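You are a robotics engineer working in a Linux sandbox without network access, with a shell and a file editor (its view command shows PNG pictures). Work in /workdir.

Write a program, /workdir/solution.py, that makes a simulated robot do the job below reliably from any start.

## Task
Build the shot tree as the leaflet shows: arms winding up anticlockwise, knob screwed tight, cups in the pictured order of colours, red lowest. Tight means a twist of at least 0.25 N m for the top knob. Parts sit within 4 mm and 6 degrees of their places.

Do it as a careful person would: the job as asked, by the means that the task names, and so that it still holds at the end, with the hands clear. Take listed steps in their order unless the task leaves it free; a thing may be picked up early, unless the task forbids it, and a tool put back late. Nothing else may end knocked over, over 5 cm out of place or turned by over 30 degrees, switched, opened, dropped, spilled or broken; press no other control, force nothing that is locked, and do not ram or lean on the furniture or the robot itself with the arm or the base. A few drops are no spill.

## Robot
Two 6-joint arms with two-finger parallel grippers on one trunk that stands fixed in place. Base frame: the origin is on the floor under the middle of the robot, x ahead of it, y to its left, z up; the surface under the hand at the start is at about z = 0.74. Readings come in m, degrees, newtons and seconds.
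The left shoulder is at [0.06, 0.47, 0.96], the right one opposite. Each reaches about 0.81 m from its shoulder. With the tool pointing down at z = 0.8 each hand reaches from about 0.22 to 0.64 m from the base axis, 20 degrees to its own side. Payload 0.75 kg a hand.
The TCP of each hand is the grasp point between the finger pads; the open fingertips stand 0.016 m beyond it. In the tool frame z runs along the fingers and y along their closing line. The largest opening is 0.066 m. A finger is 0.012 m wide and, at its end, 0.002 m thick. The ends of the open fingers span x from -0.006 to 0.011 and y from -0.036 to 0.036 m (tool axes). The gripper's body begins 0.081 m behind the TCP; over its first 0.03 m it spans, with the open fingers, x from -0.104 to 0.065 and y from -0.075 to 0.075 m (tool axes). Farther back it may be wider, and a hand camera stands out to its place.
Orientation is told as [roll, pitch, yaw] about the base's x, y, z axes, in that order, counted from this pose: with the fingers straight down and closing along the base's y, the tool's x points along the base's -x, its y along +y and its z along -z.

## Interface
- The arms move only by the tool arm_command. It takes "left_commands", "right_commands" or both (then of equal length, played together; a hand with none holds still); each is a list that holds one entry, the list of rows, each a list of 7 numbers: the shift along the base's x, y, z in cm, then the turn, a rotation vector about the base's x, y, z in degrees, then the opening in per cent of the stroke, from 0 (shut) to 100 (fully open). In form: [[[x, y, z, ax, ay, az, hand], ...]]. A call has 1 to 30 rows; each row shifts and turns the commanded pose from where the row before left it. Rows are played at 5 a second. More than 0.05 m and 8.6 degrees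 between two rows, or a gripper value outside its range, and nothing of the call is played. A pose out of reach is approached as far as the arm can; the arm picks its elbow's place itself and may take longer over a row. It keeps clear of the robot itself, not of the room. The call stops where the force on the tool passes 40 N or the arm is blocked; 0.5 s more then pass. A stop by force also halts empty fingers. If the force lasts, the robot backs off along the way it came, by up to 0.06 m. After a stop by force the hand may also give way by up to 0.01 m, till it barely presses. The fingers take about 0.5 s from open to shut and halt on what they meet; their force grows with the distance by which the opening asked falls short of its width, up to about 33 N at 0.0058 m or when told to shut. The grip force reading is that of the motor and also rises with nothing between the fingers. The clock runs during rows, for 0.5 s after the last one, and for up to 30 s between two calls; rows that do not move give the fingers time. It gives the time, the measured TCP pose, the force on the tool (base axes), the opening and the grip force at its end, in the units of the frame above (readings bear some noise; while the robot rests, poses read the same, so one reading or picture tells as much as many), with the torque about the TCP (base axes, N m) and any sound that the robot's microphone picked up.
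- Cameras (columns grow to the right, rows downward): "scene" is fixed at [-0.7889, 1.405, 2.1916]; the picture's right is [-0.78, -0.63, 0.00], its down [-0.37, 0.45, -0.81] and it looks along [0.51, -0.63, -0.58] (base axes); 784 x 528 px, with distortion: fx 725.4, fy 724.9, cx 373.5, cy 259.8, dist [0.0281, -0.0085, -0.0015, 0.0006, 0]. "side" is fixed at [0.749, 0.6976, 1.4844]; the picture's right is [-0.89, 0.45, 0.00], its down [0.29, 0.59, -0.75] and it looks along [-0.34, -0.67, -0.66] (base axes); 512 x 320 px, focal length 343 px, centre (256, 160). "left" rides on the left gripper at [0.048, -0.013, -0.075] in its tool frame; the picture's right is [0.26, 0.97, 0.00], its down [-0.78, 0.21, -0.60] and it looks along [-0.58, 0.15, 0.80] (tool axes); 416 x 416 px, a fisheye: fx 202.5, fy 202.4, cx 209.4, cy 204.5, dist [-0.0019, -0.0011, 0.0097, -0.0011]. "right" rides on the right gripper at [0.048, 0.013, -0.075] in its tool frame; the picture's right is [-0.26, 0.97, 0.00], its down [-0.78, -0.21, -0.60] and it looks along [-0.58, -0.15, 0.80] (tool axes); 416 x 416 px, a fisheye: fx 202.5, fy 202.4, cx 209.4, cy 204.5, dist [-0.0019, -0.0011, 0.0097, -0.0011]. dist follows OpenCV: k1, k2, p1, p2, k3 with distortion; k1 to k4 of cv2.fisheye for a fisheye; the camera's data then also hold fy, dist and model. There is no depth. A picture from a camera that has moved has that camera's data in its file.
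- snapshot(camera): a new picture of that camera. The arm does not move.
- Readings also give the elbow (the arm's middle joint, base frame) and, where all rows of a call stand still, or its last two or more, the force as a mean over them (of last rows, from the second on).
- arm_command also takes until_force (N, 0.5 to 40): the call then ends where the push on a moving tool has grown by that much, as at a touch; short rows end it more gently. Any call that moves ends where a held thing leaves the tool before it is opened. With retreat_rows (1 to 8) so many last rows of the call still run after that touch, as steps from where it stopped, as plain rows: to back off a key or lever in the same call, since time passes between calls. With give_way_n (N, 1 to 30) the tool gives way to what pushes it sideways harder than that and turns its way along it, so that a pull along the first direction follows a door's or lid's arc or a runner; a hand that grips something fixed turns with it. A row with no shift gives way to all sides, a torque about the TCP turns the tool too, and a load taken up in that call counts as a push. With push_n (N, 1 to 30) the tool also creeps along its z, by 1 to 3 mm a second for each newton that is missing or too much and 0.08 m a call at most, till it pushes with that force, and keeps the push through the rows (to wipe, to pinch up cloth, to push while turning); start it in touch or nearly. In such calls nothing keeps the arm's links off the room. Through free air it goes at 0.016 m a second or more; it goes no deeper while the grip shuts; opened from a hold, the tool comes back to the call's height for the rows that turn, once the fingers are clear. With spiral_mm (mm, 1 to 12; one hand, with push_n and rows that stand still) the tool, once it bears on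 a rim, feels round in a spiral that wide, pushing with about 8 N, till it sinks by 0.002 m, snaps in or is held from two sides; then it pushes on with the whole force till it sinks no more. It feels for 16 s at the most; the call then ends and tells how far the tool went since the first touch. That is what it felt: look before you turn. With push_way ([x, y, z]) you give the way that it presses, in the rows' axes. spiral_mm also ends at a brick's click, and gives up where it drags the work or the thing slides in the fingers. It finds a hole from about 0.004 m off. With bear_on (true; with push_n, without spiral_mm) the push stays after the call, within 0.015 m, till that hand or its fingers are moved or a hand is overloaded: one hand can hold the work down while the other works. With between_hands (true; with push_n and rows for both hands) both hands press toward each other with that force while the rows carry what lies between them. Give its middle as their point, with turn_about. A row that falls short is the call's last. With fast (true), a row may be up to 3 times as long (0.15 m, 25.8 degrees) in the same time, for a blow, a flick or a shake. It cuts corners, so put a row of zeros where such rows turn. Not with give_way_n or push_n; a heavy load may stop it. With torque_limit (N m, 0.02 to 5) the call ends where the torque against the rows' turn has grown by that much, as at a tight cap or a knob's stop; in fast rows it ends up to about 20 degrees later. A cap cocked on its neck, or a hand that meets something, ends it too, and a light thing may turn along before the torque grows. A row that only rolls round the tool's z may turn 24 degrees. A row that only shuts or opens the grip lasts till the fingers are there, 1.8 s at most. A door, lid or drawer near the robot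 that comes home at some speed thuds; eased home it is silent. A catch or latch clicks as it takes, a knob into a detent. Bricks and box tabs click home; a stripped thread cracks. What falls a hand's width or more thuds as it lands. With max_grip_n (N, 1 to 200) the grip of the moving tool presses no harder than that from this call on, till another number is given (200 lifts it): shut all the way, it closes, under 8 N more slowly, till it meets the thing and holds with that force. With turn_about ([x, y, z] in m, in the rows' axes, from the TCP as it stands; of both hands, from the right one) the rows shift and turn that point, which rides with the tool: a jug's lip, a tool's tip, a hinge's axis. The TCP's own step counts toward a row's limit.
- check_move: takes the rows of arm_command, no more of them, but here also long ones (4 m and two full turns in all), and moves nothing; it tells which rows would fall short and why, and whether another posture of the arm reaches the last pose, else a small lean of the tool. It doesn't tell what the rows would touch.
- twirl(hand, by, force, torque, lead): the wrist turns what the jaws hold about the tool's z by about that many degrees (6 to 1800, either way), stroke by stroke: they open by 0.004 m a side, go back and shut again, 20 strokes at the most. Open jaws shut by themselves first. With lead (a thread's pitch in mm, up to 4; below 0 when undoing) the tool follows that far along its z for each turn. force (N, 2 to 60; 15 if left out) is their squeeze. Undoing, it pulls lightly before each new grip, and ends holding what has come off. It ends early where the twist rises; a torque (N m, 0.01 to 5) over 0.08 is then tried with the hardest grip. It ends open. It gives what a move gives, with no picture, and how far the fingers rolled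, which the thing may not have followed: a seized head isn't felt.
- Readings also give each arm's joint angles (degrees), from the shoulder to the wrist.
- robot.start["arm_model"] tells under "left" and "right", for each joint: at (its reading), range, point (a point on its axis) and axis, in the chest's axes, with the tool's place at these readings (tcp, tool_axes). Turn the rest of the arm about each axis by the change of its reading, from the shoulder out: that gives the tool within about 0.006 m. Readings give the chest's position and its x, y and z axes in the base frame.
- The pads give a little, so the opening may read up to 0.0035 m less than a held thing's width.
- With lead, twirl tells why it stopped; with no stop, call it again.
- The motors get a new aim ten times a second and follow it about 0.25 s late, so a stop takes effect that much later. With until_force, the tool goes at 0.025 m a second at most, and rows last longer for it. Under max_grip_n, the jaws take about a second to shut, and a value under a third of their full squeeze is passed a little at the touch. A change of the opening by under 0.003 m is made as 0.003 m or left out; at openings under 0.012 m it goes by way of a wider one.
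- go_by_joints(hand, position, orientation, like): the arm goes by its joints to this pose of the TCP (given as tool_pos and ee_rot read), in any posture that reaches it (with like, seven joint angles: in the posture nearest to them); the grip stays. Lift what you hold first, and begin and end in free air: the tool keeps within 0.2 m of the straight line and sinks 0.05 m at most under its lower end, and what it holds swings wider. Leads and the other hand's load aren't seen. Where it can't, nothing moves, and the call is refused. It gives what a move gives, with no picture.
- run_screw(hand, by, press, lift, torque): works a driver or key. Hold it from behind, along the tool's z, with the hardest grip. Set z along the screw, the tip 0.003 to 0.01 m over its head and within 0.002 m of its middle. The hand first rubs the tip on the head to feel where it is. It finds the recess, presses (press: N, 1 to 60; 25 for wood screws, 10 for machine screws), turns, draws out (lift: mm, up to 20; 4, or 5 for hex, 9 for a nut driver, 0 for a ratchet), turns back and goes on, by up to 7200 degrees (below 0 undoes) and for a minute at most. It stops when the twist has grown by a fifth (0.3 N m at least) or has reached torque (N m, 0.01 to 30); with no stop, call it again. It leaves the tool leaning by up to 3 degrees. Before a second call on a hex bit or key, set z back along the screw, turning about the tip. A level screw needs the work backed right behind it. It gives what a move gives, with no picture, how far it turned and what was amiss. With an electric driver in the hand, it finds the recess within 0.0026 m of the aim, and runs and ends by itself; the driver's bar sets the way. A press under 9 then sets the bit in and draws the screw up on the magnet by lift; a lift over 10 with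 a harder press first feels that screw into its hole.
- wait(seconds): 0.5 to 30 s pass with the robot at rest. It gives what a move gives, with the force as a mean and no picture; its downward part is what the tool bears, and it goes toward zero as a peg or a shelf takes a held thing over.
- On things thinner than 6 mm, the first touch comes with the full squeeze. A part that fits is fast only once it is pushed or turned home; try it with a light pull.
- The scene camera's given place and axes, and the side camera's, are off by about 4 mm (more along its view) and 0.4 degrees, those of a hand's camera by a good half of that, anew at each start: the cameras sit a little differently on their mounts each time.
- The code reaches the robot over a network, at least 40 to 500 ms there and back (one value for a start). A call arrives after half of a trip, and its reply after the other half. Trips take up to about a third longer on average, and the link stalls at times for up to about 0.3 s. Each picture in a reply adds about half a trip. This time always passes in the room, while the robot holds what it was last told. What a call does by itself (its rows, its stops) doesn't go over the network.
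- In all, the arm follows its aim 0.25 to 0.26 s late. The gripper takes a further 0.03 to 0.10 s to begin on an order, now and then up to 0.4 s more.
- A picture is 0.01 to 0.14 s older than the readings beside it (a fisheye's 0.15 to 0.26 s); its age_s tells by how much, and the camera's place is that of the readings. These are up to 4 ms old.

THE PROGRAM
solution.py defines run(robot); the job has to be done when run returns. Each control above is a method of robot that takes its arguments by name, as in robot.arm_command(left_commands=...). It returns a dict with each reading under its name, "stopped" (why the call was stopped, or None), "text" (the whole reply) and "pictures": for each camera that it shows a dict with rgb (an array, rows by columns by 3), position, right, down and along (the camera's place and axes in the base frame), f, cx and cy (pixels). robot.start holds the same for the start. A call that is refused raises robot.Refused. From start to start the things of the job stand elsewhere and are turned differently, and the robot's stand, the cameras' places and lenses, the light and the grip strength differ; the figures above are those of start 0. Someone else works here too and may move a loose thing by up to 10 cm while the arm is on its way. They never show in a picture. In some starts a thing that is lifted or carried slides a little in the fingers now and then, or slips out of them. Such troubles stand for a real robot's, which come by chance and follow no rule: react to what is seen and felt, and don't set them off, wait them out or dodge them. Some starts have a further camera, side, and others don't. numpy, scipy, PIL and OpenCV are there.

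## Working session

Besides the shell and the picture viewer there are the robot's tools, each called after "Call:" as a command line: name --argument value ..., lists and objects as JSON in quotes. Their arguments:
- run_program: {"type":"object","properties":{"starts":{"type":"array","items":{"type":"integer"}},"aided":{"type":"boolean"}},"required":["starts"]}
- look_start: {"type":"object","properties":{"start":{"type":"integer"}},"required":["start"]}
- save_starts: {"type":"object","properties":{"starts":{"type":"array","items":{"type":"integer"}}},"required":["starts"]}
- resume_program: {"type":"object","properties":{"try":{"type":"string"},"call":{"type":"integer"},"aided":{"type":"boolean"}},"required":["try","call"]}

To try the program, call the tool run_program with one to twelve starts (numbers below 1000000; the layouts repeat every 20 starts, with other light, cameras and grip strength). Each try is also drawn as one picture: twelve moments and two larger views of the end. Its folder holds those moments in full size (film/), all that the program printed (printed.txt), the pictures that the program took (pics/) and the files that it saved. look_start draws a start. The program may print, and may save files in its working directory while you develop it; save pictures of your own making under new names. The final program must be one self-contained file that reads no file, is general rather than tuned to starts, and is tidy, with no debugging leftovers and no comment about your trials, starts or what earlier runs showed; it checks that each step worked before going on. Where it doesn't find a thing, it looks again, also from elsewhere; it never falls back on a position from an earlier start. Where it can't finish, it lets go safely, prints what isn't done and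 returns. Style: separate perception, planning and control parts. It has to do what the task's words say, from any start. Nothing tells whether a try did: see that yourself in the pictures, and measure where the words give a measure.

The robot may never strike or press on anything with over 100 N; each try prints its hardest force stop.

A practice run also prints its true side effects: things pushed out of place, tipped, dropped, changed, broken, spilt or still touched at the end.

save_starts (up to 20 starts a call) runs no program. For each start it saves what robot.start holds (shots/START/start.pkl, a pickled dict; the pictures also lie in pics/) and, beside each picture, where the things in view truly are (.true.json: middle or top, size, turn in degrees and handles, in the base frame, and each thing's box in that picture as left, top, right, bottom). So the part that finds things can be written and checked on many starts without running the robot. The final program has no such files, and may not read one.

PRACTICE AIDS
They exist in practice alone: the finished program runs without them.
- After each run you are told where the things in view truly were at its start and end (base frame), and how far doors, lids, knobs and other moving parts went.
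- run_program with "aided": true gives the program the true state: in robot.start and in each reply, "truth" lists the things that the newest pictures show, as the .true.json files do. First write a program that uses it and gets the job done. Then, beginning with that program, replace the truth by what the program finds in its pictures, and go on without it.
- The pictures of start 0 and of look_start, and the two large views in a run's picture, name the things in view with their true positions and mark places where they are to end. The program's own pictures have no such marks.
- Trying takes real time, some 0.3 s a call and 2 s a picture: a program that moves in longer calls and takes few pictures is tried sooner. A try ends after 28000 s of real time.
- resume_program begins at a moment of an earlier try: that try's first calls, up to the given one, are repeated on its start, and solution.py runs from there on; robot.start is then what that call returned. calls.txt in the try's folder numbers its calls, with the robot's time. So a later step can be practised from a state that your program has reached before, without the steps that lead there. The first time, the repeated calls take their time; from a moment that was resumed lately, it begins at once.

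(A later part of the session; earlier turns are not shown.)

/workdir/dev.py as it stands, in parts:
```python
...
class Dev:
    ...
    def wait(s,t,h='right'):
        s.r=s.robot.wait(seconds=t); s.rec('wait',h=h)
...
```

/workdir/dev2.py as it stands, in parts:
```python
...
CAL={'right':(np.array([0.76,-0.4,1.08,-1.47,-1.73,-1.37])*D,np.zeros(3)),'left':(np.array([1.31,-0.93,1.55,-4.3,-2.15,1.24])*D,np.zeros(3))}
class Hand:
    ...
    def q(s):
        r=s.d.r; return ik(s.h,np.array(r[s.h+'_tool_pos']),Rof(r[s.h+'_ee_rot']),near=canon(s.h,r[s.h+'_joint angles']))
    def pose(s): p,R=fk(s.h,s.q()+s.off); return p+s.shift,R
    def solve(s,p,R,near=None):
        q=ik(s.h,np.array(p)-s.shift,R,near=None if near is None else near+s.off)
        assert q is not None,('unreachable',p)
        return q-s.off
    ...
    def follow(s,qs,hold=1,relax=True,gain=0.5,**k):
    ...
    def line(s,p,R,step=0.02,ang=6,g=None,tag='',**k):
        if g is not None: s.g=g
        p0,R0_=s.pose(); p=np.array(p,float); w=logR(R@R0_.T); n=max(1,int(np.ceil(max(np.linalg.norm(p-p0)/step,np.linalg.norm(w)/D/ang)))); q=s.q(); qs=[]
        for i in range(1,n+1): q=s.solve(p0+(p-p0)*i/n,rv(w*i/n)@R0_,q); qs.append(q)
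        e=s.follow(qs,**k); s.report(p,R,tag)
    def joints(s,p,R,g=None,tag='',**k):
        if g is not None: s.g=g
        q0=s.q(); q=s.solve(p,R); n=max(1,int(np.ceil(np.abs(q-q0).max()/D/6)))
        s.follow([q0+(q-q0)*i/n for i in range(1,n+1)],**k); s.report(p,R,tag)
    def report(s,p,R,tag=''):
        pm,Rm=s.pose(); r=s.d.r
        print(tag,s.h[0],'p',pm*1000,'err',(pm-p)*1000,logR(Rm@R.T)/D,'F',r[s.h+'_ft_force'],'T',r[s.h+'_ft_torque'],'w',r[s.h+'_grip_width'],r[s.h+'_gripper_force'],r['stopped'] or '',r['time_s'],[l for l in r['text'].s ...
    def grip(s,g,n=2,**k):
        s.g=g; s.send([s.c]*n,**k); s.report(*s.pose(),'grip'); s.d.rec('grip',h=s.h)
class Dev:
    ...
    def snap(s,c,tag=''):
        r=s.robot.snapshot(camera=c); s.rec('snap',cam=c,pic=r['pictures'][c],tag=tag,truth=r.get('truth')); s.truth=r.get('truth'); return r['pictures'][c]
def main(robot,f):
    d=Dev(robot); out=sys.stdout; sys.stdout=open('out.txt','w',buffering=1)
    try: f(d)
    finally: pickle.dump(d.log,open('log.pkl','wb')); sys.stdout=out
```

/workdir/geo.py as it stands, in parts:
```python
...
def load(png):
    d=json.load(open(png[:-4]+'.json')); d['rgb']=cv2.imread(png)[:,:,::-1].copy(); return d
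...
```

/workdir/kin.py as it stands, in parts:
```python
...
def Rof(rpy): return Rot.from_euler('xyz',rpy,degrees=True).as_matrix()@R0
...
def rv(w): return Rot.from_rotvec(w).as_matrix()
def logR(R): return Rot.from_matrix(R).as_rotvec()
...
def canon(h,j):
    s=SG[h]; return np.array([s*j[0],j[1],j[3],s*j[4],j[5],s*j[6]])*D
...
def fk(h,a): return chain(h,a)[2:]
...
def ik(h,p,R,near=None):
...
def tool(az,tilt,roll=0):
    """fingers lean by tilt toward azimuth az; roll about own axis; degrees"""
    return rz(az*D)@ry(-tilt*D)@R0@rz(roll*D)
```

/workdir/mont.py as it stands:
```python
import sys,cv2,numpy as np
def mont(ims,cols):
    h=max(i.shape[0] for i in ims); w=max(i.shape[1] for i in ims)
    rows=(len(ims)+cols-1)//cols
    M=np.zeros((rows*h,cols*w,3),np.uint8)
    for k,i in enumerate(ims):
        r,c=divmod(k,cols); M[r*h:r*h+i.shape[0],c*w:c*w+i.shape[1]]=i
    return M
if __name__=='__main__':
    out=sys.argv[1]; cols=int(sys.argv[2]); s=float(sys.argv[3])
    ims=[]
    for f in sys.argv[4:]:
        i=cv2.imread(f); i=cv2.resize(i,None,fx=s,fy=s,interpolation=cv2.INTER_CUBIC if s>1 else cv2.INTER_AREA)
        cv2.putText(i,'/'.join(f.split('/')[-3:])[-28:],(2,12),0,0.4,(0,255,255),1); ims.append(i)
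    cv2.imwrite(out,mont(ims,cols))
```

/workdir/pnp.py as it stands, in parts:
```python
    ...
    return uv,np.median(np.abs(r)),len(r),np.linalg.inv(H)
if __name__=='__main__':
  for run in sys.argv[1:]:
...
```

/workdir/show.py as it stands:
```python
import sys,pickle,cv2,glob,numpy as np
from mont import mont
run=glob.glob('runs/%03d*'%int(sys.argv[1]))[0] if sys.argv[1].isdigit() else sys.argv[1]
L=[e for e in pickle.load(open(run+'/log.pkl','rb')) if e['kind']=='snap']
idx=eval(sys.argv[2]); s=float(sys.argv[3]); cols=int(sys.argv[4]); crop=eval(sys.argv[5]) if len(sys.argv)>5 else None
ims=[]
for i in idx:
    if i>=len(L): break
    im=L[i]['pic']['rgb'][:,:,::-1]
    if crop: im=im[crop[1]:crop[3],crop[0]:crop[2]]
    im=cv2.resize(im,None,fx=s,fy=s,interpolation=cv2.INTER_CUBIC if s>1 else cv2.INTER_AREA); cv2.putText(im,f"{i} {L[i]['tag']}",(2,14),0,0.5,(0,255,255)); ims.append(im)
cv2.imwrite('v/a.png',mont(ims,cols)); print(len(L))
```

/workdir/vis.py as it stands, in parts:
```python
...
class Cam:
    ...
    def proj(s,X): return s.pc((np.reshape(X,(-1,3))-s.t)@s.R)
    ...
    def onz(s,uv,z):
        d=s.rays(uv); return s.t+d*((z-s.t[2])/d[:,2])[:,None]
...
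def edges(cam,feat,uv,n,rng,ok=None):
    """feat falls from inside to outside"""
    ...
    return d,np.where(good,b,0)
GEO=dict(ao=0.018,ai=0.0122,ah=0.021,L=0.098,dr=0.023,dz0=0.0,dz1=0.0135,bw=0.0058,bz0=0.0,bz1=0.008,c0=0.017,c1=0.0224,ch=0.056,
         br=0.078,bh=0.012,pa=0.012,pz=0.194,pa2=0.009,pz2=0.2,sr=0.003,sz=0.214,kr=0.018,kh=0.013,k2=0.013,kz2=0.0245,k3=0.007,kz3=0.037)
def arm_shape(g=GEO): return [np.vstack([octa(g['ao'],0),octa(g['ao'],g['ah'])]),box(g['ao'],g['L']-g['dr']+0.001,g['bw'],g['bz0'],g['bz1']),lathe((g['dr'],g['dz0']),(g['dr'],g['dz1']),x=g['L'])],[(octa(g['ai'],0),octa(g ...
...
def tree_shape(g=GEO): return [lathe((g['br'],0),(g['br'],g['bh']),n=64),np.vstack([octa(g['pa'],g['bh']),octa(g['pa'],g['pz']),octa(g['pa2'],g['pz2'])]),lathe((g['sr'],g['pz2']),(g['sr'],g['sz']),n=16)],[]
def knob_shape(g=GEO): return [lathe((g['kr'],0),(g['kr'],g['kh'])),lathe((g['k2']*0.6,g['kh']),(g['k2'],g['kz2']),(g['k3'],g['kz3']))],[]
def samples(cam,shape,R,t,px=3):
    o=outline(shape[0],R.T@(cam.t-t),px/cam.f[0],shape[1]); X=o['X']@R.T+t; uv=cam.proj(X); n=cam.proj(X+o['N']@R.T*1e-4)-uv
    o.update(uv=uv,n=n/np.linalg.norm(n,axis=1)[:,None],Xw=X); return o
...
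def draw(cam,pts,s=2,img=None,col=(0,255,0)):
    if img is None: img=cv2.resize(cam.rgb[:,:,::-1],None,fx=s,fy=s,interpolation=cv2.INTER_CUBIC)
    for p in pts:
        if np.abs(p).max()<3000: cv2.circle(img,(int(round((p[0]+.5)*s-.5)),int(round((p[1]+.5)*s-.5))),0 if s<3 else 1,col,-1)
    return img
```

View /workdir/v/a.png

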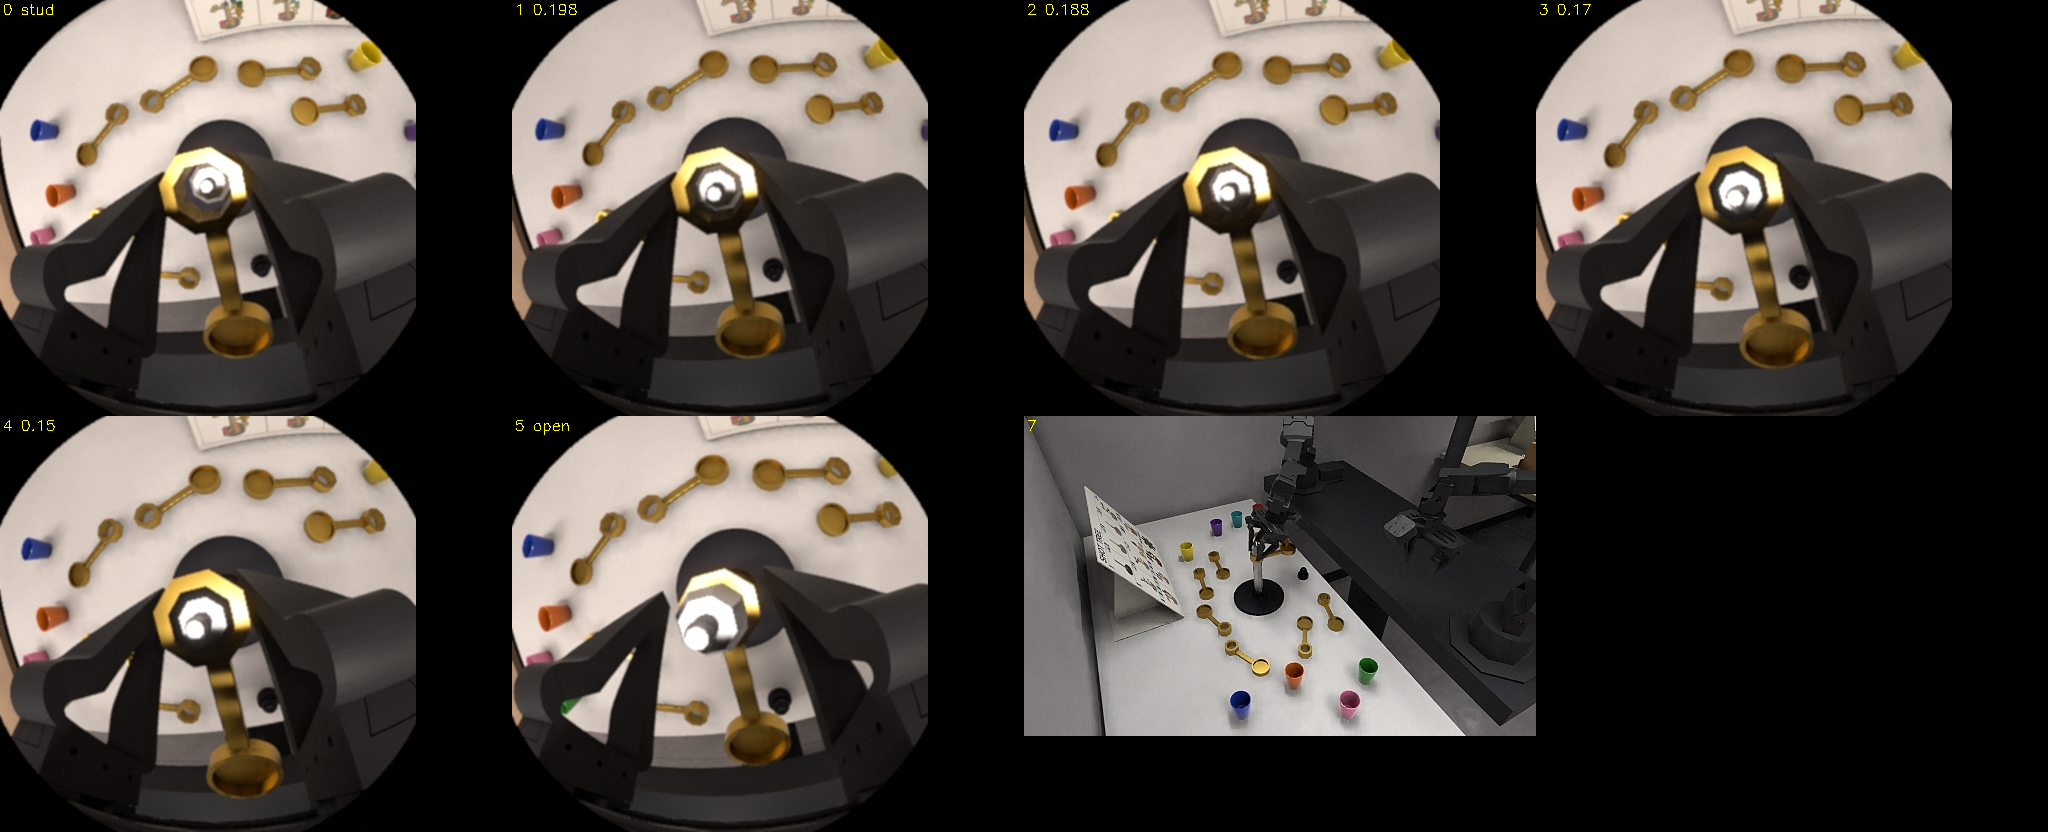

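```bash
cd /workdir; python - <<'E'
import pickle
L=pickle.load(open('/workdir/runs/010_start0/log.pkl','rb'))
for e in L:
    if e['kind']=='snap':
        print(e['tag'],[(t['centre'],t['yaw'],t['tilt'],t['foot_top_z'],t['size']) for t in (e['truth']['things'] if isinstance(e['truth'],dict) else e['truth']) if t['centre'][2]>0.8])
E
cat runs/010*/calls.txt | tail -18
cat > solution.py <<'E'
import sys; sys.path.insert(0,'/workdir')
from dev2 import *
def hi(d): print('   ',[(t['centre'],t['yaw'],t['tilt']) for t in d.truth if 'arm' in t['name'] and abs(t['centre'][1])<0.02])
def f(d):
    L,R=d.H['left'],d.H['right']; R.g=75
    d.snap('right'); hi(d); d.robot.wait(seconds=20); d.snap('right'); hi(d)
    p,G=R.pose(); R.line(p+[0,0,0.07],G,step=0.01); d.snap('right','up'); hi(d)
    post=np.array([0.4645,-0.0105,0.74]); G=tool(-1,55,180); o=-G[:,2]*0.016+[0,0,0.005]
    R.line(post+o+[-0.02,0,0.23],G,g=44); R.line(post+o+[0,0,0.22],G,step=0.01); d.snap('right','straddle'); hi(d)
    for z in (0.19,0.17,0.15,0.13,0.10,0.07,0.055,0.045):
        R.line(post+o+[0,0,z],G,step=0.005); d.snap('right',str(z)); hi(d)
    d.snap('side')
def run(robot): main(robot,f)
E
```

```text
stud [([0.413, -0.008, 0.964], 178.0, 0, [0.953, 0.974], [0.139, 0.046, 0.021])]
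0.198 [([0.414, -0.009, 0.948], 178.0, 0, [0.937, 0.959], [0.139, 0.046, 0.021])]
0.188 [([0.414, -0.008, 0.946], 178.0, 0, [0.935, 0.957], [0.139, 0.046, 0.021])]
0.17 [([0.414, -0.009, 0.938], 179.0, 4, [0.923, 0.954], [0.139, 0.046, 0.021])]
0.15 [([0.414, -0.01, 0.937], 180.0, 4, [0.922, 0.952], [0.139, 0.046, 0.021])]
open [([0.414, -0.01, 0.901], 180.0, 2, [0.888, 0.913], [0.139, 0.046, 0.021])]
open2 [([0.414, -0.01, 0.901], 180.0, 2, [0.888, 0.913], [0.139, 0.046, 0.021])]
 [([0.414, -0.01, 0.901], 180.0, 2, [0.888, 0.913], [0.139, 0.046, 0.021])]
17 31.7 s snapshot
18 31.8 s snapshot
19 33.9 s arm_command
20 35.0 s arm_command
21 35.1 s snapshot
22 36.8 s arm_command
23 36.8 s snapshot
24 38.4 s arm_command
25 38.5 s snapshot
26 40.7 s arm_command
27 40.8 s snapshot
28 43.2 s arm_command
29 43.3 s snapshot
30 44.9 s arm_command
31 45.0 s snapshot
32 47.6 s wait
33 47.7 s snapshot
34 47.8 s snapshot
```

Call:
resume_program --try "010_start0" --call 30 --aided true

```text
start 0: the program ran to its end; ended at 89 s after 25 calls; force stops 0; side effects: tree arm is still touched; picture: runs/011_start0/film.png
truly, at the start (base frame, m): tree arm middle [0.305, 0.145, 0.75], turned 78.0 degrees; red shot cup middle [0.278, -0.439, 0.768], turned -15.0 degrees; tree arm middle [0.301, -0.27, 0.75], turned -52.0 degrees; orange shot cup middle [0.51, 0.302, 0.768], turned 92.0 degrees; tree arm middle [0.416, 0.19, 0.75], turned -120.0 degrees; yellow shot cup middle [0.608, -0.3, 0.768], turned 170.0 degrees; tree arm middle [0.409, -0.277, 0.75], turned -97.0 degrees; green shot cup middle [0.347, 0.368, 0.768], turned -111.0 degrees; tree arm middle [0.621, 0.022, 0.75], turned -72.0 degrees; teal shot cup middle [0.375, -0.423, 0.768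], turned 168.0 degrees; tree arm middle [0.528, -0.207, 0.75], turned 90.0 degrees; blue shot cup middle [0.651, 0.315, 0.768], turned 21.0 degrees; tree arm middle [0.586, 0.186, 0.75], turned 117.0 degrees; purple shot cup middle [0.466, -0.402, 0.768], turned 168.0 degrees; tree arm middle [0.603, -0.14, 0.75], turned 86.0 degrees; pink shot cup middle [0.437, 0.42, 0.768], turned 134.0 degrees
truly, at the end (base frame, m): tree arm middle [0.305, 0.145, 0.75], turned 78.0 degrees; red shot cup middle [0.278, -0.439, 0.768], turned -15.0 degrees; tree arm middle [0.301, -0.27, 0.75], turned -52.0 degrees; orange shot cup middle [0.51, 0.302, 0.768], turned 92.0 degrees; tree arm middle [0.416, 0.19, 0.75], turned -120.0 degrees; yellow shot cup middle [0.608, -0.3, 0.768], turned 170.0 degrees; tree arm middle [0.414, -0.01, 0.784], turned 180.0 degrees; green shot cup middle [0.347, 0.368, 0.768], turned -111.0 degrees; tree arm middle [0.621, 0.022, 0.75], turned -72.0 degrees; teal shot cup middle [0.375, -0.423, 0.768], turned 168.0 degrees; tree arm middle [0.528, -0.207, 0.75], turned 90.0 degrees; blue shot cup middle [0.651, 0.315, 0.768], turned 21.0 degrees; tree arm middle [0.586, 0.186, 0.75], turned 117.0 degrees; purple shot cup middle [0.466, -0.402, 0.768], turned 168.0 degrees; tree arm middle [0.603, -0.14, 0.75], turned 86.0 degrees; pink shot cup middle [0.437, 0.42, 0.768], turned 134.0 degrees
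```

```bash
cd /workdir; cat runs/011*/out.txt; python show.py 11 "[1,2,3,5,7,9,10,11]" 1 4
```

```text
    [([0.414, -0.01, 0.901], 180.0, 2)]
    [([0.414, -0.01, 0.901], 180.0, 2)]
 r p [466.06 -10.69 973.79] err [ -1.44  -0.95 -14.46] [-0.84  0.74 -0.34] F [3.5, 4.9, 1.8] T [-0.07, 0.06, -0.01] w 0.0493 0.2  68.3 
    [([0.414, -0.01, 0.901], 180.0, 2)]
 r p [429.64  -9.42 972.48] err [ -1.76   0.85 -11.7 ] [-0.44  0.65 -0.4 ] F [0.6, 0.8, -1.3] T [0.05, 0.02, 0.03] w 0.0293 0.1  70.6 
 r p [451.16 -11.03 970.34] err [-0.23 -0.76 -3.84] [-0.22  0.33 -0.1 ] F [0.4, 2.9, -0.2] T [-0.01, 0.03, -0.05] w 0.0293 0.1  72.2 
    [([0.414, -0.01, 0.901], 180.0, 2)]
 r p [451.08 -10.67 942.33] err [-0.32 -0.4  -1.84] [-0.16  0.27 -0.11] F [-0.7, -1.1, -0.8] T [0.01, 0.0, 0.08] w 0.0293 0.0  74.6 
    [([0.414, -0.01, 0.901], 180.0, 2)]
 r p [451.61 -10.75 925.43] err [ 0.21 -0.48  1.26] [ 0.11 -0.04 -0.24] F [-1.3, -1.9, -0.4] T [0.04, 0.05, 0.07] w 0.0293 0.1  76.5 
    [([0.414, -0.01, 0.901], 180.0, 2)]
 r p [451.85 -10.55 904.63] err [ 0.45 -0.28  0.45] [-0.07 -0.02 -0.13] F [0.4, -0.4, -0.5] T [-0.05, 0.04, -0.08] w 0.0293 0.1  78.8 
    [([0.414, -0.01, 0.784], 180.0, 2)]
 r p [450.96 -10.99 883.4 ] err [-0.44 -0.72 -0.78] [-0.13  0.01  0.04] F [-1.2, -2.7, -1.1] T [0.07, 0.03, 0.08] w 0.0293 0.0  80.9 
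    [([0.414, -0.01, 0.784], 180.0, 2)]
 r p [450.09 -10.41 852.33] err [-1.3  -0.14 -1.85] [-0.17  0.27  0.22] F [-1.6, -2.4, -1.1] T [0.02, 0.03, 0.04] w 0.0293 0.2  83.2 
    [([0.414, -0.01, 0.784], 180.0, 2)]
 r p [451.86  -9.78 823.78] err [ 0.47  0.49 -0.39] [ 0.14 -0.01  0.05] F [1.7, 0.9, -0.2] T [0.0, 0.05, 0.01] w 0.0293 0.1  85.5 
    [([0.414, -0.01, 0.784], 180.0, 2)]
 r p [451.6   -9.75 809.31] err [0.21 0.52 0.13] [-0.14  0.06 -0.15] F [-1.8, -3.4, 0.5] T [0.02, 0.01, 0.11] w 0.0293 0.0  87.2 
    [([0.414, -0.01, 0.784], 180.0, 2)]
 r p [452.01  -8.91 803.6 ] err [0.61 1.36 4.42] [ 0.45 -0.32  0.07] F [0.2, -0.1, 1.0] T [0.08, 0.06, 0.04] w 0.0295 0.7  88.9 
    [([0.414, -0.01, 0.784], 180.0, 0)]
13
```

View /workdir/v/a.png

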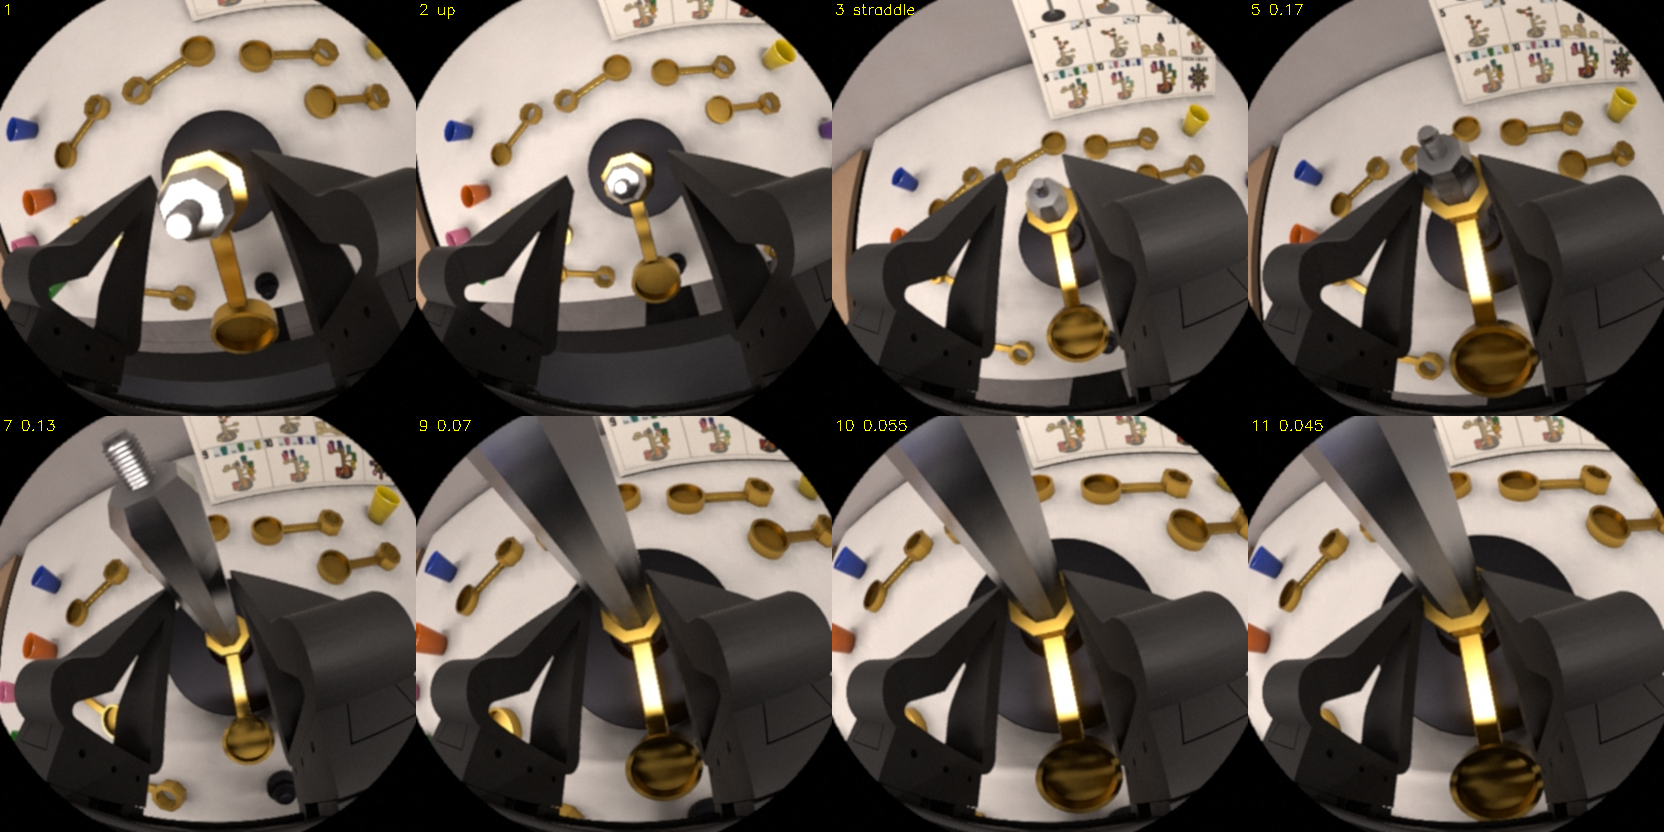

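```bash
cd /workdir; python - <<'E'
import pickle
L=pickle.load(open('/workdir/runs/011_start0/log.pkl','rb'))
for e in L:
    if e['kind']=='go':
        print([l for l in e['r']['text'].split('\n') if not l.startswith(('left','right','chest','time'))], [k for k in e['r'] if not k.startswith(('left','right','chest','time'))])
E
cat > solution.py <<'E'
import sys; sys.path.insert(0,'/workdir')
from dev2 import *
from vis import *
CO=np.array([-2.7,3.0,3.1])*1e-3
def truecam(d,H,tag=''):
    pic=d.snap(H.h,tag); c=Cam(pic); r=d.r; p,R=np.array(r[H.h+'_tool_pos']),Rof(r[H.h+'_ee_rot']); pt,Rt=H.pose()
    c.R=Rt@R.T@c.R; c.t=pt+Rt@R.T@(c.t-p); return c
def knob(c,guess):
    m=(c.rgb.max(2)<60).astype(np.uint8); n,lab,st,ce=cv2.connectedComponentsWithStats(m); P=c.onz(ce,0.752)
    i=min((i for i in range(1,n) if 80<st[i,4]<9000),key=lambda i:np.linalg.norm(P[i,:2]-guess[:2])); print('knob',P[i]*1000,st[i]); return np.r_[P[i,:2],0.74]
def f(d):
    L,R=d.H['left'],d.H['right']
    L.joints([0.2,0.3,1.0],tool(0,0)); k=np.array([0.294,-0.036,0.74]); G=tool(100,30,180)
    R.joints(k+[0,0,0.2],G,g=100); k=knob(truecam(d,R),k); R.line(k+[0,0,0.1],G); k=knob(truecam(d,R),k)
    G=tool(100,30,0); R.line(k+[0,0,0.2],tool(100,30,180)); R.joints(k+[0,0,0.2],G); R.line(k+[0,0,0.06],G); d.snap('right','above')
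    R.line(k+[0,0,0.03],G,step=0.01); d.snap('right','near')
def run(robot): main(robot,f)
E
```

```text
[] ['stopped', 'text', 'truth']
[] ['stopped', 'text', 'truth']
[] ['stopped', 'text', 'truth']
[] ['stopped', 'text', 'truth']
[] ['stopped', 'text', 'truth']
[] ['stopped', 'text', 'truth']
[] ['stopped', 'text', 'truth']
[] ['stopped', 'text', 'truth']
[] ['stopped', 'text', 'truth']
[] ['stopped', 'text', 'truth']
[] ['stopped', 'text', 'truth']
```

Call:
run_program --starts '[0]'

```text
start 0: the program ran to its end; ended at 23 s after 12 calls; force stops 0; side effects: none; picture: runs/012_start0/film.png
truly, at the start (base frame, m): tree arm middle [0.305, 0.145, 0.75], turned 78.0 degrees; red shot cup middle [0.278, -0.439, 0.768], turned -15.0 degrees; tree arm middle [0.301, -0.27, 0.75], turned -52.0 degrees; orange shot cup middle [0.51, 0.302, 0.768], turned 92.0 degrees; tree arm middle [0.416, 0.19, 0.75], turned -120.0 degrees; yellow shot cup middle [0.608, -0.3, 0.768], turned 170.0 degrees; tree arm middle [0.409, -0.277, 0.75], turned -97.0 degrees; green shot cup middle [0.347, 0.368, 0.768], turned -111.0 degrees; tree arm middle [0.621, 0.022, 0.75], turned -72.0 degrees; teal shot cup middle [0.375, -0.423, 0.768], turned 168.0 degrees; tree arm middle [0.528, -0.207, 0.75], turned 90.0 degrees; blue shot cup middle [0.651, 0.315, 0.768], turned 21.0 degrees; tree arm middle [0.586, 0.186, 0.75], turned 117.0 degrees; purple shot cup middle [0.466, -0.402, 0.768], turned 168.0 degrees; tree arm middle [0.603, -0.14, 0.75], turned 86.0 degrees; pink shot cup middle [0.437, 0.42, 0.768], turned 134.0 degrees
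truly, at the end (base frame, m): tree arm middle [0.305, 0.145, 0.75], turned 78.0 degrees; red shot cup middle [0.278, -0.439, 0.768], turned -15.0 degrees; tree arm middle [0.301, -0.27, 0.75], turned -52.0 degrees; orange shot cup middle [0.51, 0.302, 0.768], turned 92.0 degrees; tree arm middle [0.416, 0.19, 0.75], turned -120.0 degrees; yellow shot cup middle [0.608, -0.3, 0.768], turned 170.0 degrees; tree arm middle [0.409, -0.277, 0.75], turned -97.0 degrees; green shot cup middle [0.347, 0.368, 0.768], turned -111.0 degrees; tree arm middle [0.621, 0.022, 0.75], turned -72.0 degrees; teal shot cup middle [0.375, -0.423, 0.768], turned 168.0 degrees; tree arm middle [0.528, -0.207, 0.75], turned 90.0 degrees; blue shot cup middle [0.651, 0.315, 0.768], turned 21.0 degrees; tree arm middle [0.586, 0.186, 0.75], turned 117.0 degrees; purple shot cup middle [0.466, -0.402, 0.768], turned 168.0 degrees; tree arm middle [0.603, -0.14, 0.75], turned 86.0 degrees; pink shot cup middle [0.437, 0.42, 0.768], turned 134.0 degrees
```

```bash
cd /workdir; cat runs/012*/out.txt; python show.py 12 "range(4)" 1 4; tail -3 runs/012*/calls.txt
```

```text
 l p [200.6  299.68 997.68] err [ 0.6  -0.32 -2.32] [-0.05  0.14 -0.  ] F [2.6, -2.5, -0.3] T [-0.07, -0.02, -0.01] w 0.066 0.0  2.4 
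 r p [294.75 -35.84 935.34] err [ 0.75  0.16 -4.66] [-0.04  0.22  0.19] F [1.1, -0.2, -0.9] T [0.04, -0.03, -0.06] w 0.066 0.0  6.2 
knob [292.22 -41.96 752.  ] [214 177  23  23 383]
 r p [291.93 -42.44 840.62] err [-0.29 -0.48  0.62] [ 0.14  0.08 -0.02] F [1.2, 1.0, 0.2] T [-0.02, 0.07, 0.06] w 0.066 0.1  8.4 
knob [293.97 -42.95 752.  ] [205 170  38  35 891]
 r p [293.59 -43.64 936.89] err [-0.38 -0.7  -3.11] [-0.05  0.22 -0.1 ] F [0.0, -0.2, -0.3] T [-0.02, -0.04, 0.01] w 0.066 0.1  10.5 
 r p [294.73 -42.42 942.24] err [0.76 0.52 2.24] [-0.04 -0.56  0.44] F [1.7, 1.8, 0.7] T [-0.04, -0.04, -0.01] w 0.066 0.1  18.2 
 r p [293.32 -43.19 800.09] err [-0.65 -0.24  0.09] [-0.08 -0.    0.03] F [0.0, -1.6, 0.0] T [0.01, -0.08, -0.03] w 0.066 0.0  20.8 
 r p [293.98 -43.06 770.63] err [ 0.01 -0.11  0.63] [-0.04  0.13  0.05] F [0.4, -0.4, -0.6] T [-0.05, 0.05, 0.08] w 0.066 0.1  22.7 
4
10 20.9 s snapshot
11 22.7 s arm_command
12 22.8 s snapshot
```

View /workdir/v/a.png

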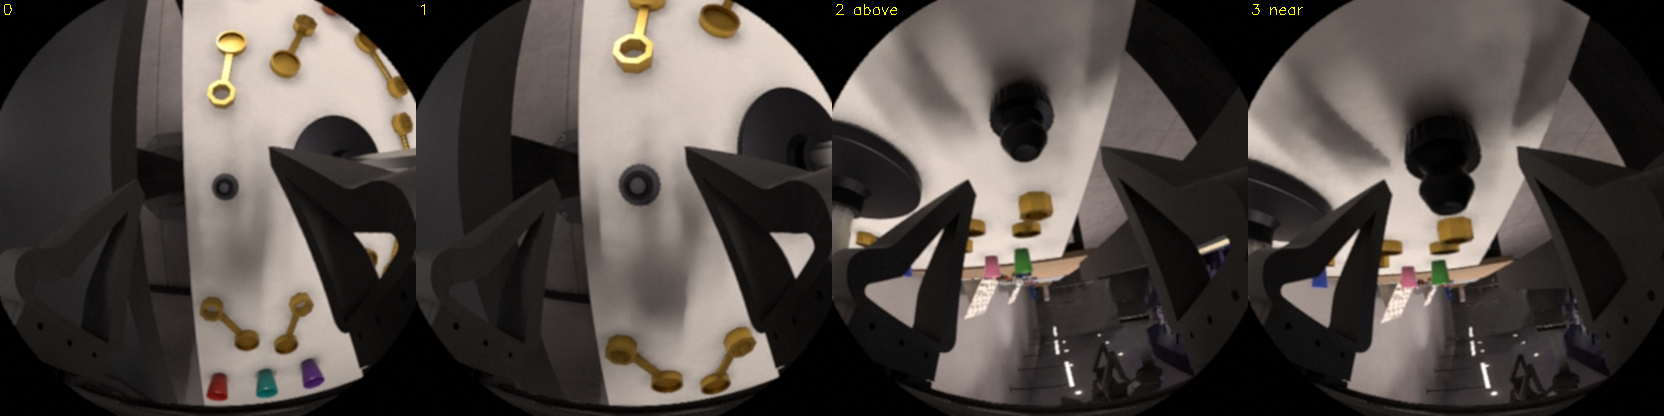

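```bash
cd /workdir; cat > solution.py <<'E'
import sys; sys.path.insert(0,'/workdir')
from dev2 import *
def f(d):
    L,R=d.H['left'],d.H['right']
    k=np.array([0.294,-0.043,0.74]); G=tool(100,30,0); at=lambda c,G,z:c+[0,0,z]-G[:,2]*0.013
    R.line(at(k,G,0.02),G,step=0.005); R.line(at(k,G,0.006),G,step=0.005); d.snap('right','at'); R.grip(0,n=4); d.snap('right','shut')
    R.line(at(k,G,0.26),G); d.snap('right','high')
    post=np.array([0.4655,-0.0105,0.74]); G=tool(48,30,0)
    R.line(at(post,G,0.24),G); d.snap('right','over')
    R.line(at(post,G,0.225),G,step=0.005); d.snap('right','near')
def run(robot): main(robot,f)
E
```

```text
(no output)
```

Call:
resume_program --try "012_start0" --call 11

```text
start 0: the program ran to its end; ended at 36 s after 11 calls; force stops 0; side effects: tree knob is still touched; picture: runs/013_start0/film.png
truly, at the start (base frame, m): tree arm middle [0.305, 0.145, 0.75], turned 78.0 degrees; red shot cup middle [0.278, -0.439, 0.768], turned -15.0 degrees; tree arm middle [0.301, -0.27, 0.75], turned -52.0 degrees; orange shot cup middle [0.51, 0.302, 0.768], turned 92.0 degrees; tree arm middle [0.416, 0.19, 0.75], turned -120.0 degrees; yellow shot cup middle [0.608, -0.3, 0.768], turned 170.0 degrees; tree arm middle [0.409, -0.277, 0.75], turned -97.0 degrees; green shot cup middle [0.347, 0.368, 0.768], turned -111.0 degrees; tree arm middle [0.621, 0.022, 0.75], turned -72.0 degrees; teal shot cup middle [0.375, -0.423, 0.768], turned 168.0 degrees; tree arm middle [0.528, -0.207, 0.75], turned 90.0 degrees; blue shot cup middle [0.651, 0.315, 0.768], turned 21.0 degrees; tree arm middle [0.586, 0.186, 0.75], turned 117.0 degrees; purple shot cup middle [0.466, -0.402, 0.768], turned 168.0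 degrees; tree arm middle [0.603, -0.14, 0.75], turned 86.0 degrees; pink shot cup middle [0.437, 0.42, 0.768], turned 134.0 degrees
truly, at the end (base frame, m): tree arm middle [0.305, 0.145, 0.75], turned 78.0 degrees; red shot cup middle [0.278, -0.439, 0.768], turned -15.0 degrees; tree arm middle [0.301, -0.27, 0.75], turned -52.0 degrees; orange shot cup middle [0.51, 0.302, 0.768], turned 92.0 degrees; tree arm middle [0.416, 0.19, 0.75], turned -120.0 degrees; yellow shot cup middle [0.608, -0.3, 0.768], turned 170.0 degrees; tree arm middle [0.409, -0.277, 0.75], turned -97.0 degrees; green shot cup middle [0.347, 0.368, 0.768], turned -111.0 degrees; tree arm middle [0.621, 0.022, 0.75], turned -72.0 degrees; teal shot cup middle [0.375, -0.423, 0.768], turned 168.0 degrees; tree arm middle [0.528, -0.207, 0.75], turned 90.0 degrees; blue shot cup middle [0.651, 0.315, 0.768], turned 21.0 degrees; tree arm middle [0.586, 0.186, 0.75], turned 117.0 degrees; purple shot cup middle [0.466, -0.402, 0.768], turned 168.0 degrees; tree arm middle [0.603, -0.14, 0.75], turned 86.0 degrees; pink shot cup middle [0.437, 0.42, 0.768], turned 134.0 degrees
```

```bash
cd /workdir; cat runs/013*/out.txt; python show.py 13 "[0,1,3,4]" 1.2 4; tail -3 runs/013*/calls.txt
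```

```text
 r p [293.04 -49.72 768.8 ] err [-2.09 -0.32 -2.45] [-0.18  0.14  0.16] F [-0.7, -0.7, -0.8] T [0.02, -0.04, -0.08] w 0.066 0.1  24.1 
 r p [296.09 -47.7  758.29] err [0.96 1.7  1.03] [ 0.27  0.04 -0.31] F [2.0, 1.2, -0.3] T [0.01, 0.09, 0.08] w 0.066 0.1  25.7 
grip r p [296.37 -47.22 758.47] err [0. 0. 0.] [0. 0. 0.] F [1.8, 0.8, 0.5] T [-0.01, 0.03, 0.06] w 0.0349 33.0  27.4 
 r p [ 294.06  -50.94 1009.59] err [-1.07 -1.53 -1.66] [-0.33  0.04 -0.26] F [-1.0, -0.8, -1.0] T [-0.07, 0.07, 0.04] w 0.0349 33.0  31.1 
 r p [460.04 -14.79 992.38] err [-1.11  0.54  1.12] [-0.05 -0.09  0.17] F [1.1, 1.6, 0.5] T [-0.04, 0.1, 0.01] w 0.0349 33.1  34.0 
 r p [463.33 -15.09 976.01] err [ 2.18  0.24 -0.24] [ 0.08 -0.1  -0.12] F [2.1, 1.5, -0.1] T [-0.02, 0.02, -0.02] w 0.0349 32.4  35.9 
5
20 34.1 s snapshot
21 35.9 s arm_command
22 36.0 s snapshot
```

View /workdir/v/a.png

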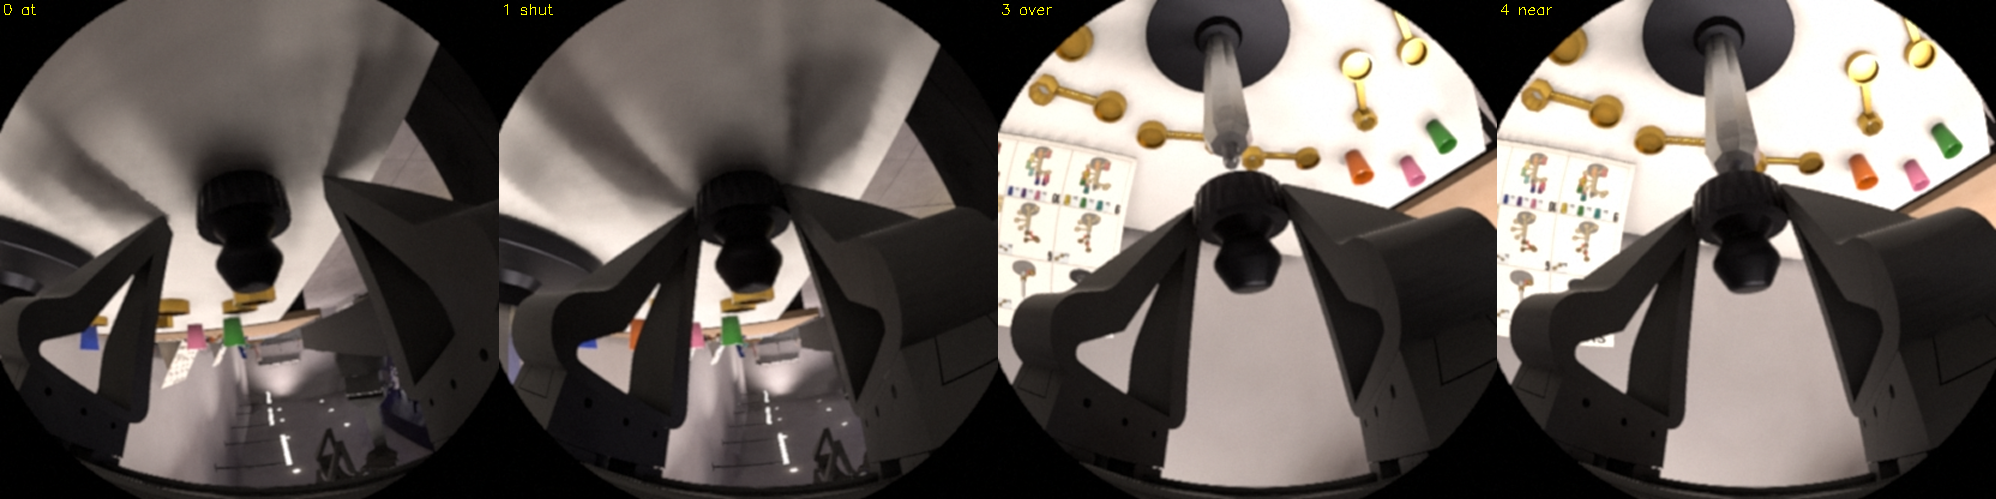

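```bash
cd /workdir; python - <<'E'
import re
s=open('vis.py').read()
s=s.replace("pa=0.012,pz=0.194,pa2=0.009,pz2=0.2,sr=0.003","pa=0.012,pz=0.1945,pa2=0.009,pz2=0.2005,sr=0.004").replace("ai=0.0122","ai=0.01235").replace("dz1=0.0135,bw=0.0058","dz1=0.014,bw=0.005").replace("c1=0.0224","c1=0.0225").replace("k2=0.013,kz2=0.0245,k3=0.007,kz3=0.037","k2=0.0122,kz2=0.0287,k3=0.00785,kz3=0.0365")
open('vis.py','w').write(s)
E
cat > f1.py <<'E'
from pnp import *
from dev2 import CAL
def tcam(e):
    h=e['cam']; c=Cam(e['pic']); r=e['r']; p,R=np.array(r[h+'_tool_pos']),Rof(r[h+'_ee_rot']); q=ik(h,p,R,near=canon(h,r[h+'_joint angles'])); pt,Rt=fk(h,q+CAL[h][0])
    c.R=Rt@R.T@c.R; c.t=pt+Rt@R.T@(c.t-p)+Rt@(np.array([-2.7,3.0,3.1])*1e-3); return c,pt,Rt
def fit(cam,sh,R,t,rngs=(10,8,6,4,3,2,2),wr=1e3,sel=None):
    feat=np.sqrt(cam.img); R0_=R
    for rng in rngs:
        S=samples(cam,sh,R,t,2); X,uv,n=S['X'],S['uv'],S['n']; d,st=edges(cam,feat,uv,n,rng); g=st>0.08
        if sel: g&=sel(S)
        X,n,m=X[g],n[g],(uv+n*d[:,None])[g]; c0=X.mean(0)
        for it in range(5):
            def res(x): return ((cam.proj((X-c0)@(rv(x[3:])@R).T+R@c0+t+x[:3])-m)*n).sum(1)
            r=res(np.zeros(6)); J=np.array([(res(e*1e-5)-r)/1e-5 for e in np.eye(6)]).T; w=1/(1+(r/(rng/4))**2)
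            H=J.T@(J*w[:,None])+np.diag([1e3]*3+[wr]*3); x=-np.linalg.solve(H,J.T@(w*r)+np.r_[0,0,0,wr*logR(R@R0_.T)]); R2=rv(x[3:])@R; t=t+x[:3]+R@c0-R2@c0; R=R2
    return R,t,uv,np.median(np.abs(r)),len(r)
if __name__=='__main__':
  L=[e for e in pickle.load(open(glob.glob('runs/%03d*'%int(sys.argv[1]))[0]+'/log.pkl','rb')) if e['kind']=='snap']; ims=[]
  for i in eval(sys.argv[2]):
    c,p,G=tcam(L[i]); R1,t1,u1,m1,n1=fit(c,tree_shape(),np.eye(3),np.array([0.465,-0.01,0.74]))
    R2,t2,u2,m2,n2=fit(c,knob_shape(),np.eye(3),p+G[:,2]*0.013-[0,0,0.006],wr=1e4)
    print(i,'tree',t1*1000,logR(R1)/D,m1,n1,'knob rel',R1.T@(t2-t1)*1000,logR(R1.T@R2)/D,m2,n2,'in hand',G.T@(t2-p)*1000); ims.append(draw(c,np.vstack([u1,u2]),3)[:900,300:1000])
  cv2.imwrite('v/a.png',mont(ims,3))
E
python f1.py 13 "[3,4]"
```

```text
3 tree [464.92  -9.83 737.19] [-0.2   0.68 -0.26] 0.10008461807429293 145 knob rel [ -3.27  -0.51 237.62] [ 0.06 -0.76  0.27] 0.2130164528584081 125 in hand [ 2.81  0.27 18.65]
4 tree [464.7  -10.28 737.24] [-0.05  0.46 -1.22] 0.051184681547824414 137 knob rel [  0.9    0.27 221.29] [ 0.04 -0.56  1.25] 0.22237432719606237 117 in hand [ 3.07  0.52 18.45]
```

View /workdir/v/a.png

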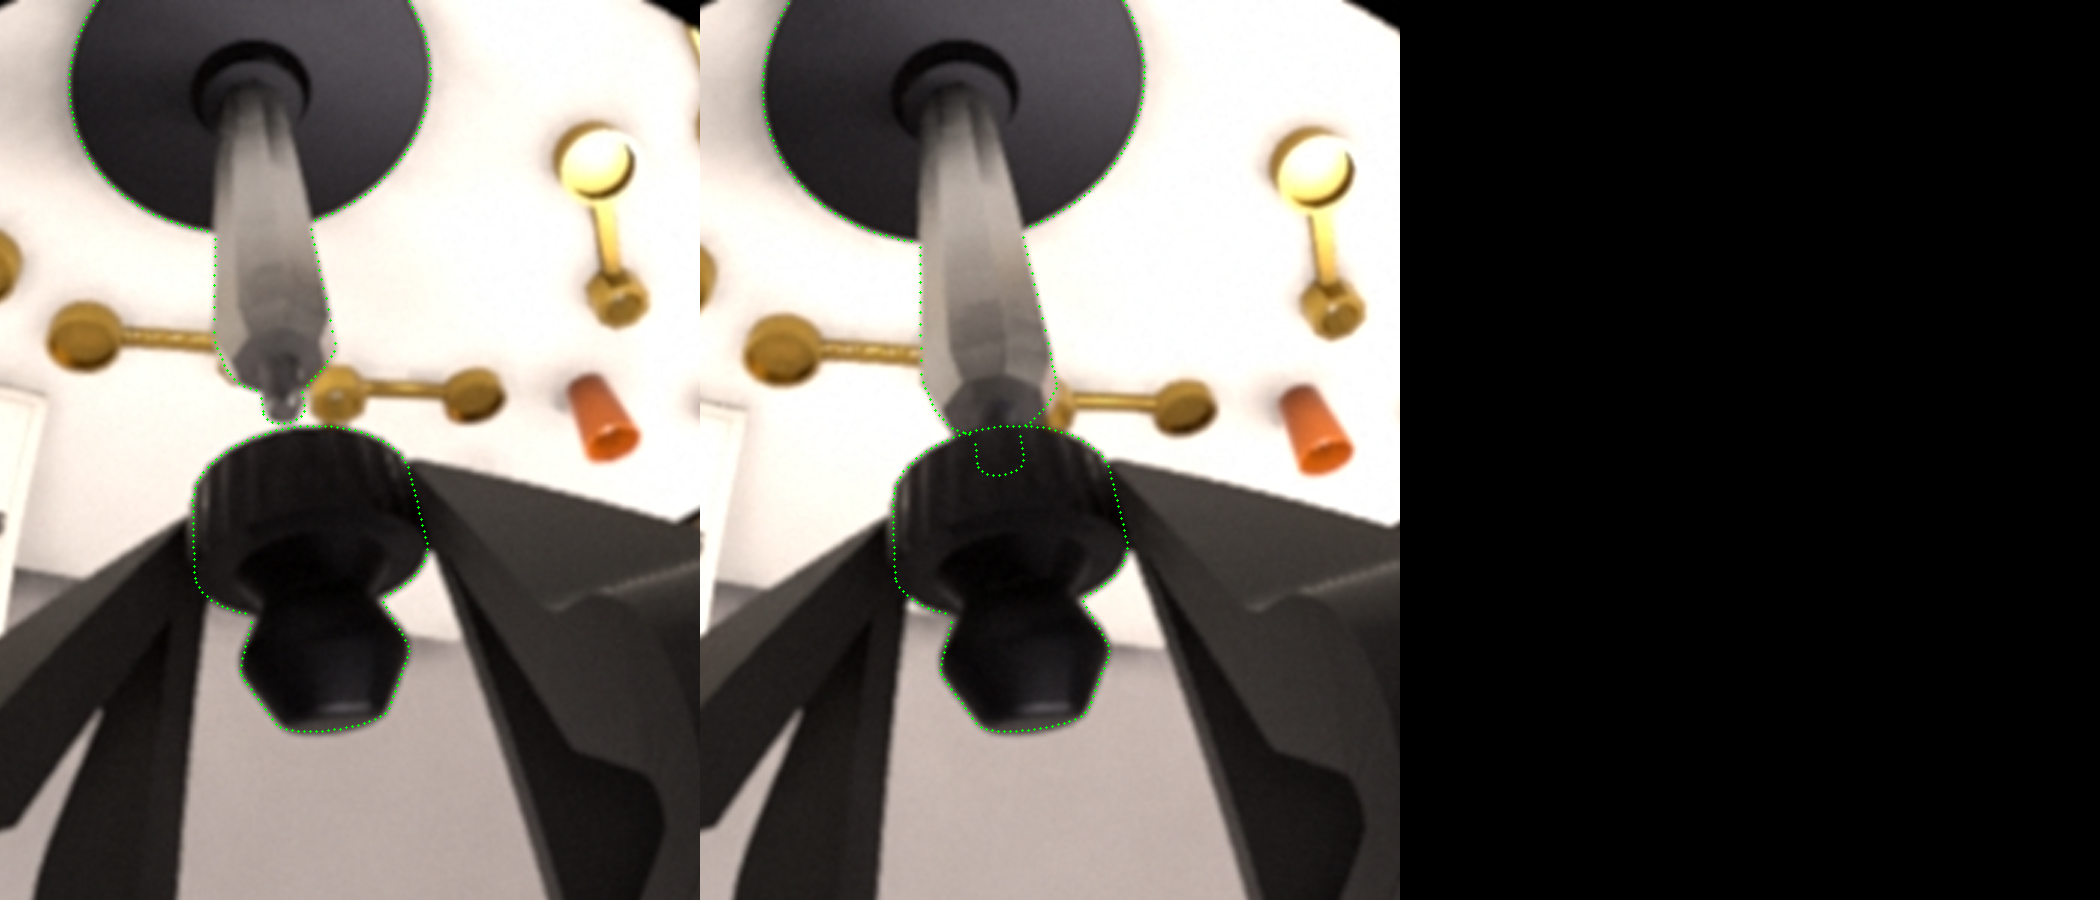

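```bash
cd /workdir; cat > solution.py <<'E'
import sys; sys.path.insert(0,'/workdir')
from dev2 import *
from f1 import tcam,fit,knob_shape,tree_shape
S=np.array([0.4664,-0.0101,0.7372]); K=np.array([3.07,0.52,18.45])*1e-3
def pose(az,z): G=tool(az,30,0); return S+[0,0,z]-G@K,G
def arc(R,a,b,z,**k):
    q=R.q(); qs=[]
    for az in np.linspace(a,b,int(abs(a-b)/6)+2)[1:]: q=R.solve(*pose(az,z),q); qs.append(q)
    R.follow(qs,**k); R.report(*pose(b,z),'arc')
def look(d,z,tag):
    d.snap('right',tag); c,p,G=tcam(d.log[-1]); R1,t1,u1,m1,n1=fit(c,tree_shape(),np.eye(3),np.array([0.465,-0.01,0.738])); R2,t2,u2,m2,n2=fit(c,knob_shape(),np.eye(3),S+[0,0,z],wr=1e4)
    print('    LOOK',tag,'tree',t1*1000,'rel',R1.T@(t2-t1)*1000,logR(R1.T@R2)/D,'%.2f %.2f'%(m1,m2)); return (R1.T@(t2-t1))[2]
def f(d):
    L,R=d.H['left'],d.H['right']; R.g=0
    R.line(*pose(48,0.219),step=0.003); look(d,0.219,'a')
    R.line(*pose(48,0.213),step=0.003); look(d,0.214,'b')
    R.line(*pose(48,0.207),step=0.003,gain=0); z=look(d,0.212,'c')
    arc(R,48,0,0.207,gain=0); z=look(d,z,'d')
    for i in range(5):
        R.grip(75,n=3); z=look(d,z,'open'); arc(R,0,96,z); R.grip(0,n=3); arc(R,96,0,z-0.001,gain=0)
    R.grip(75,n=3); z=look(d,z,'open')
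def run(robot): main(robot,f)
E
```

```text
(no output)
```

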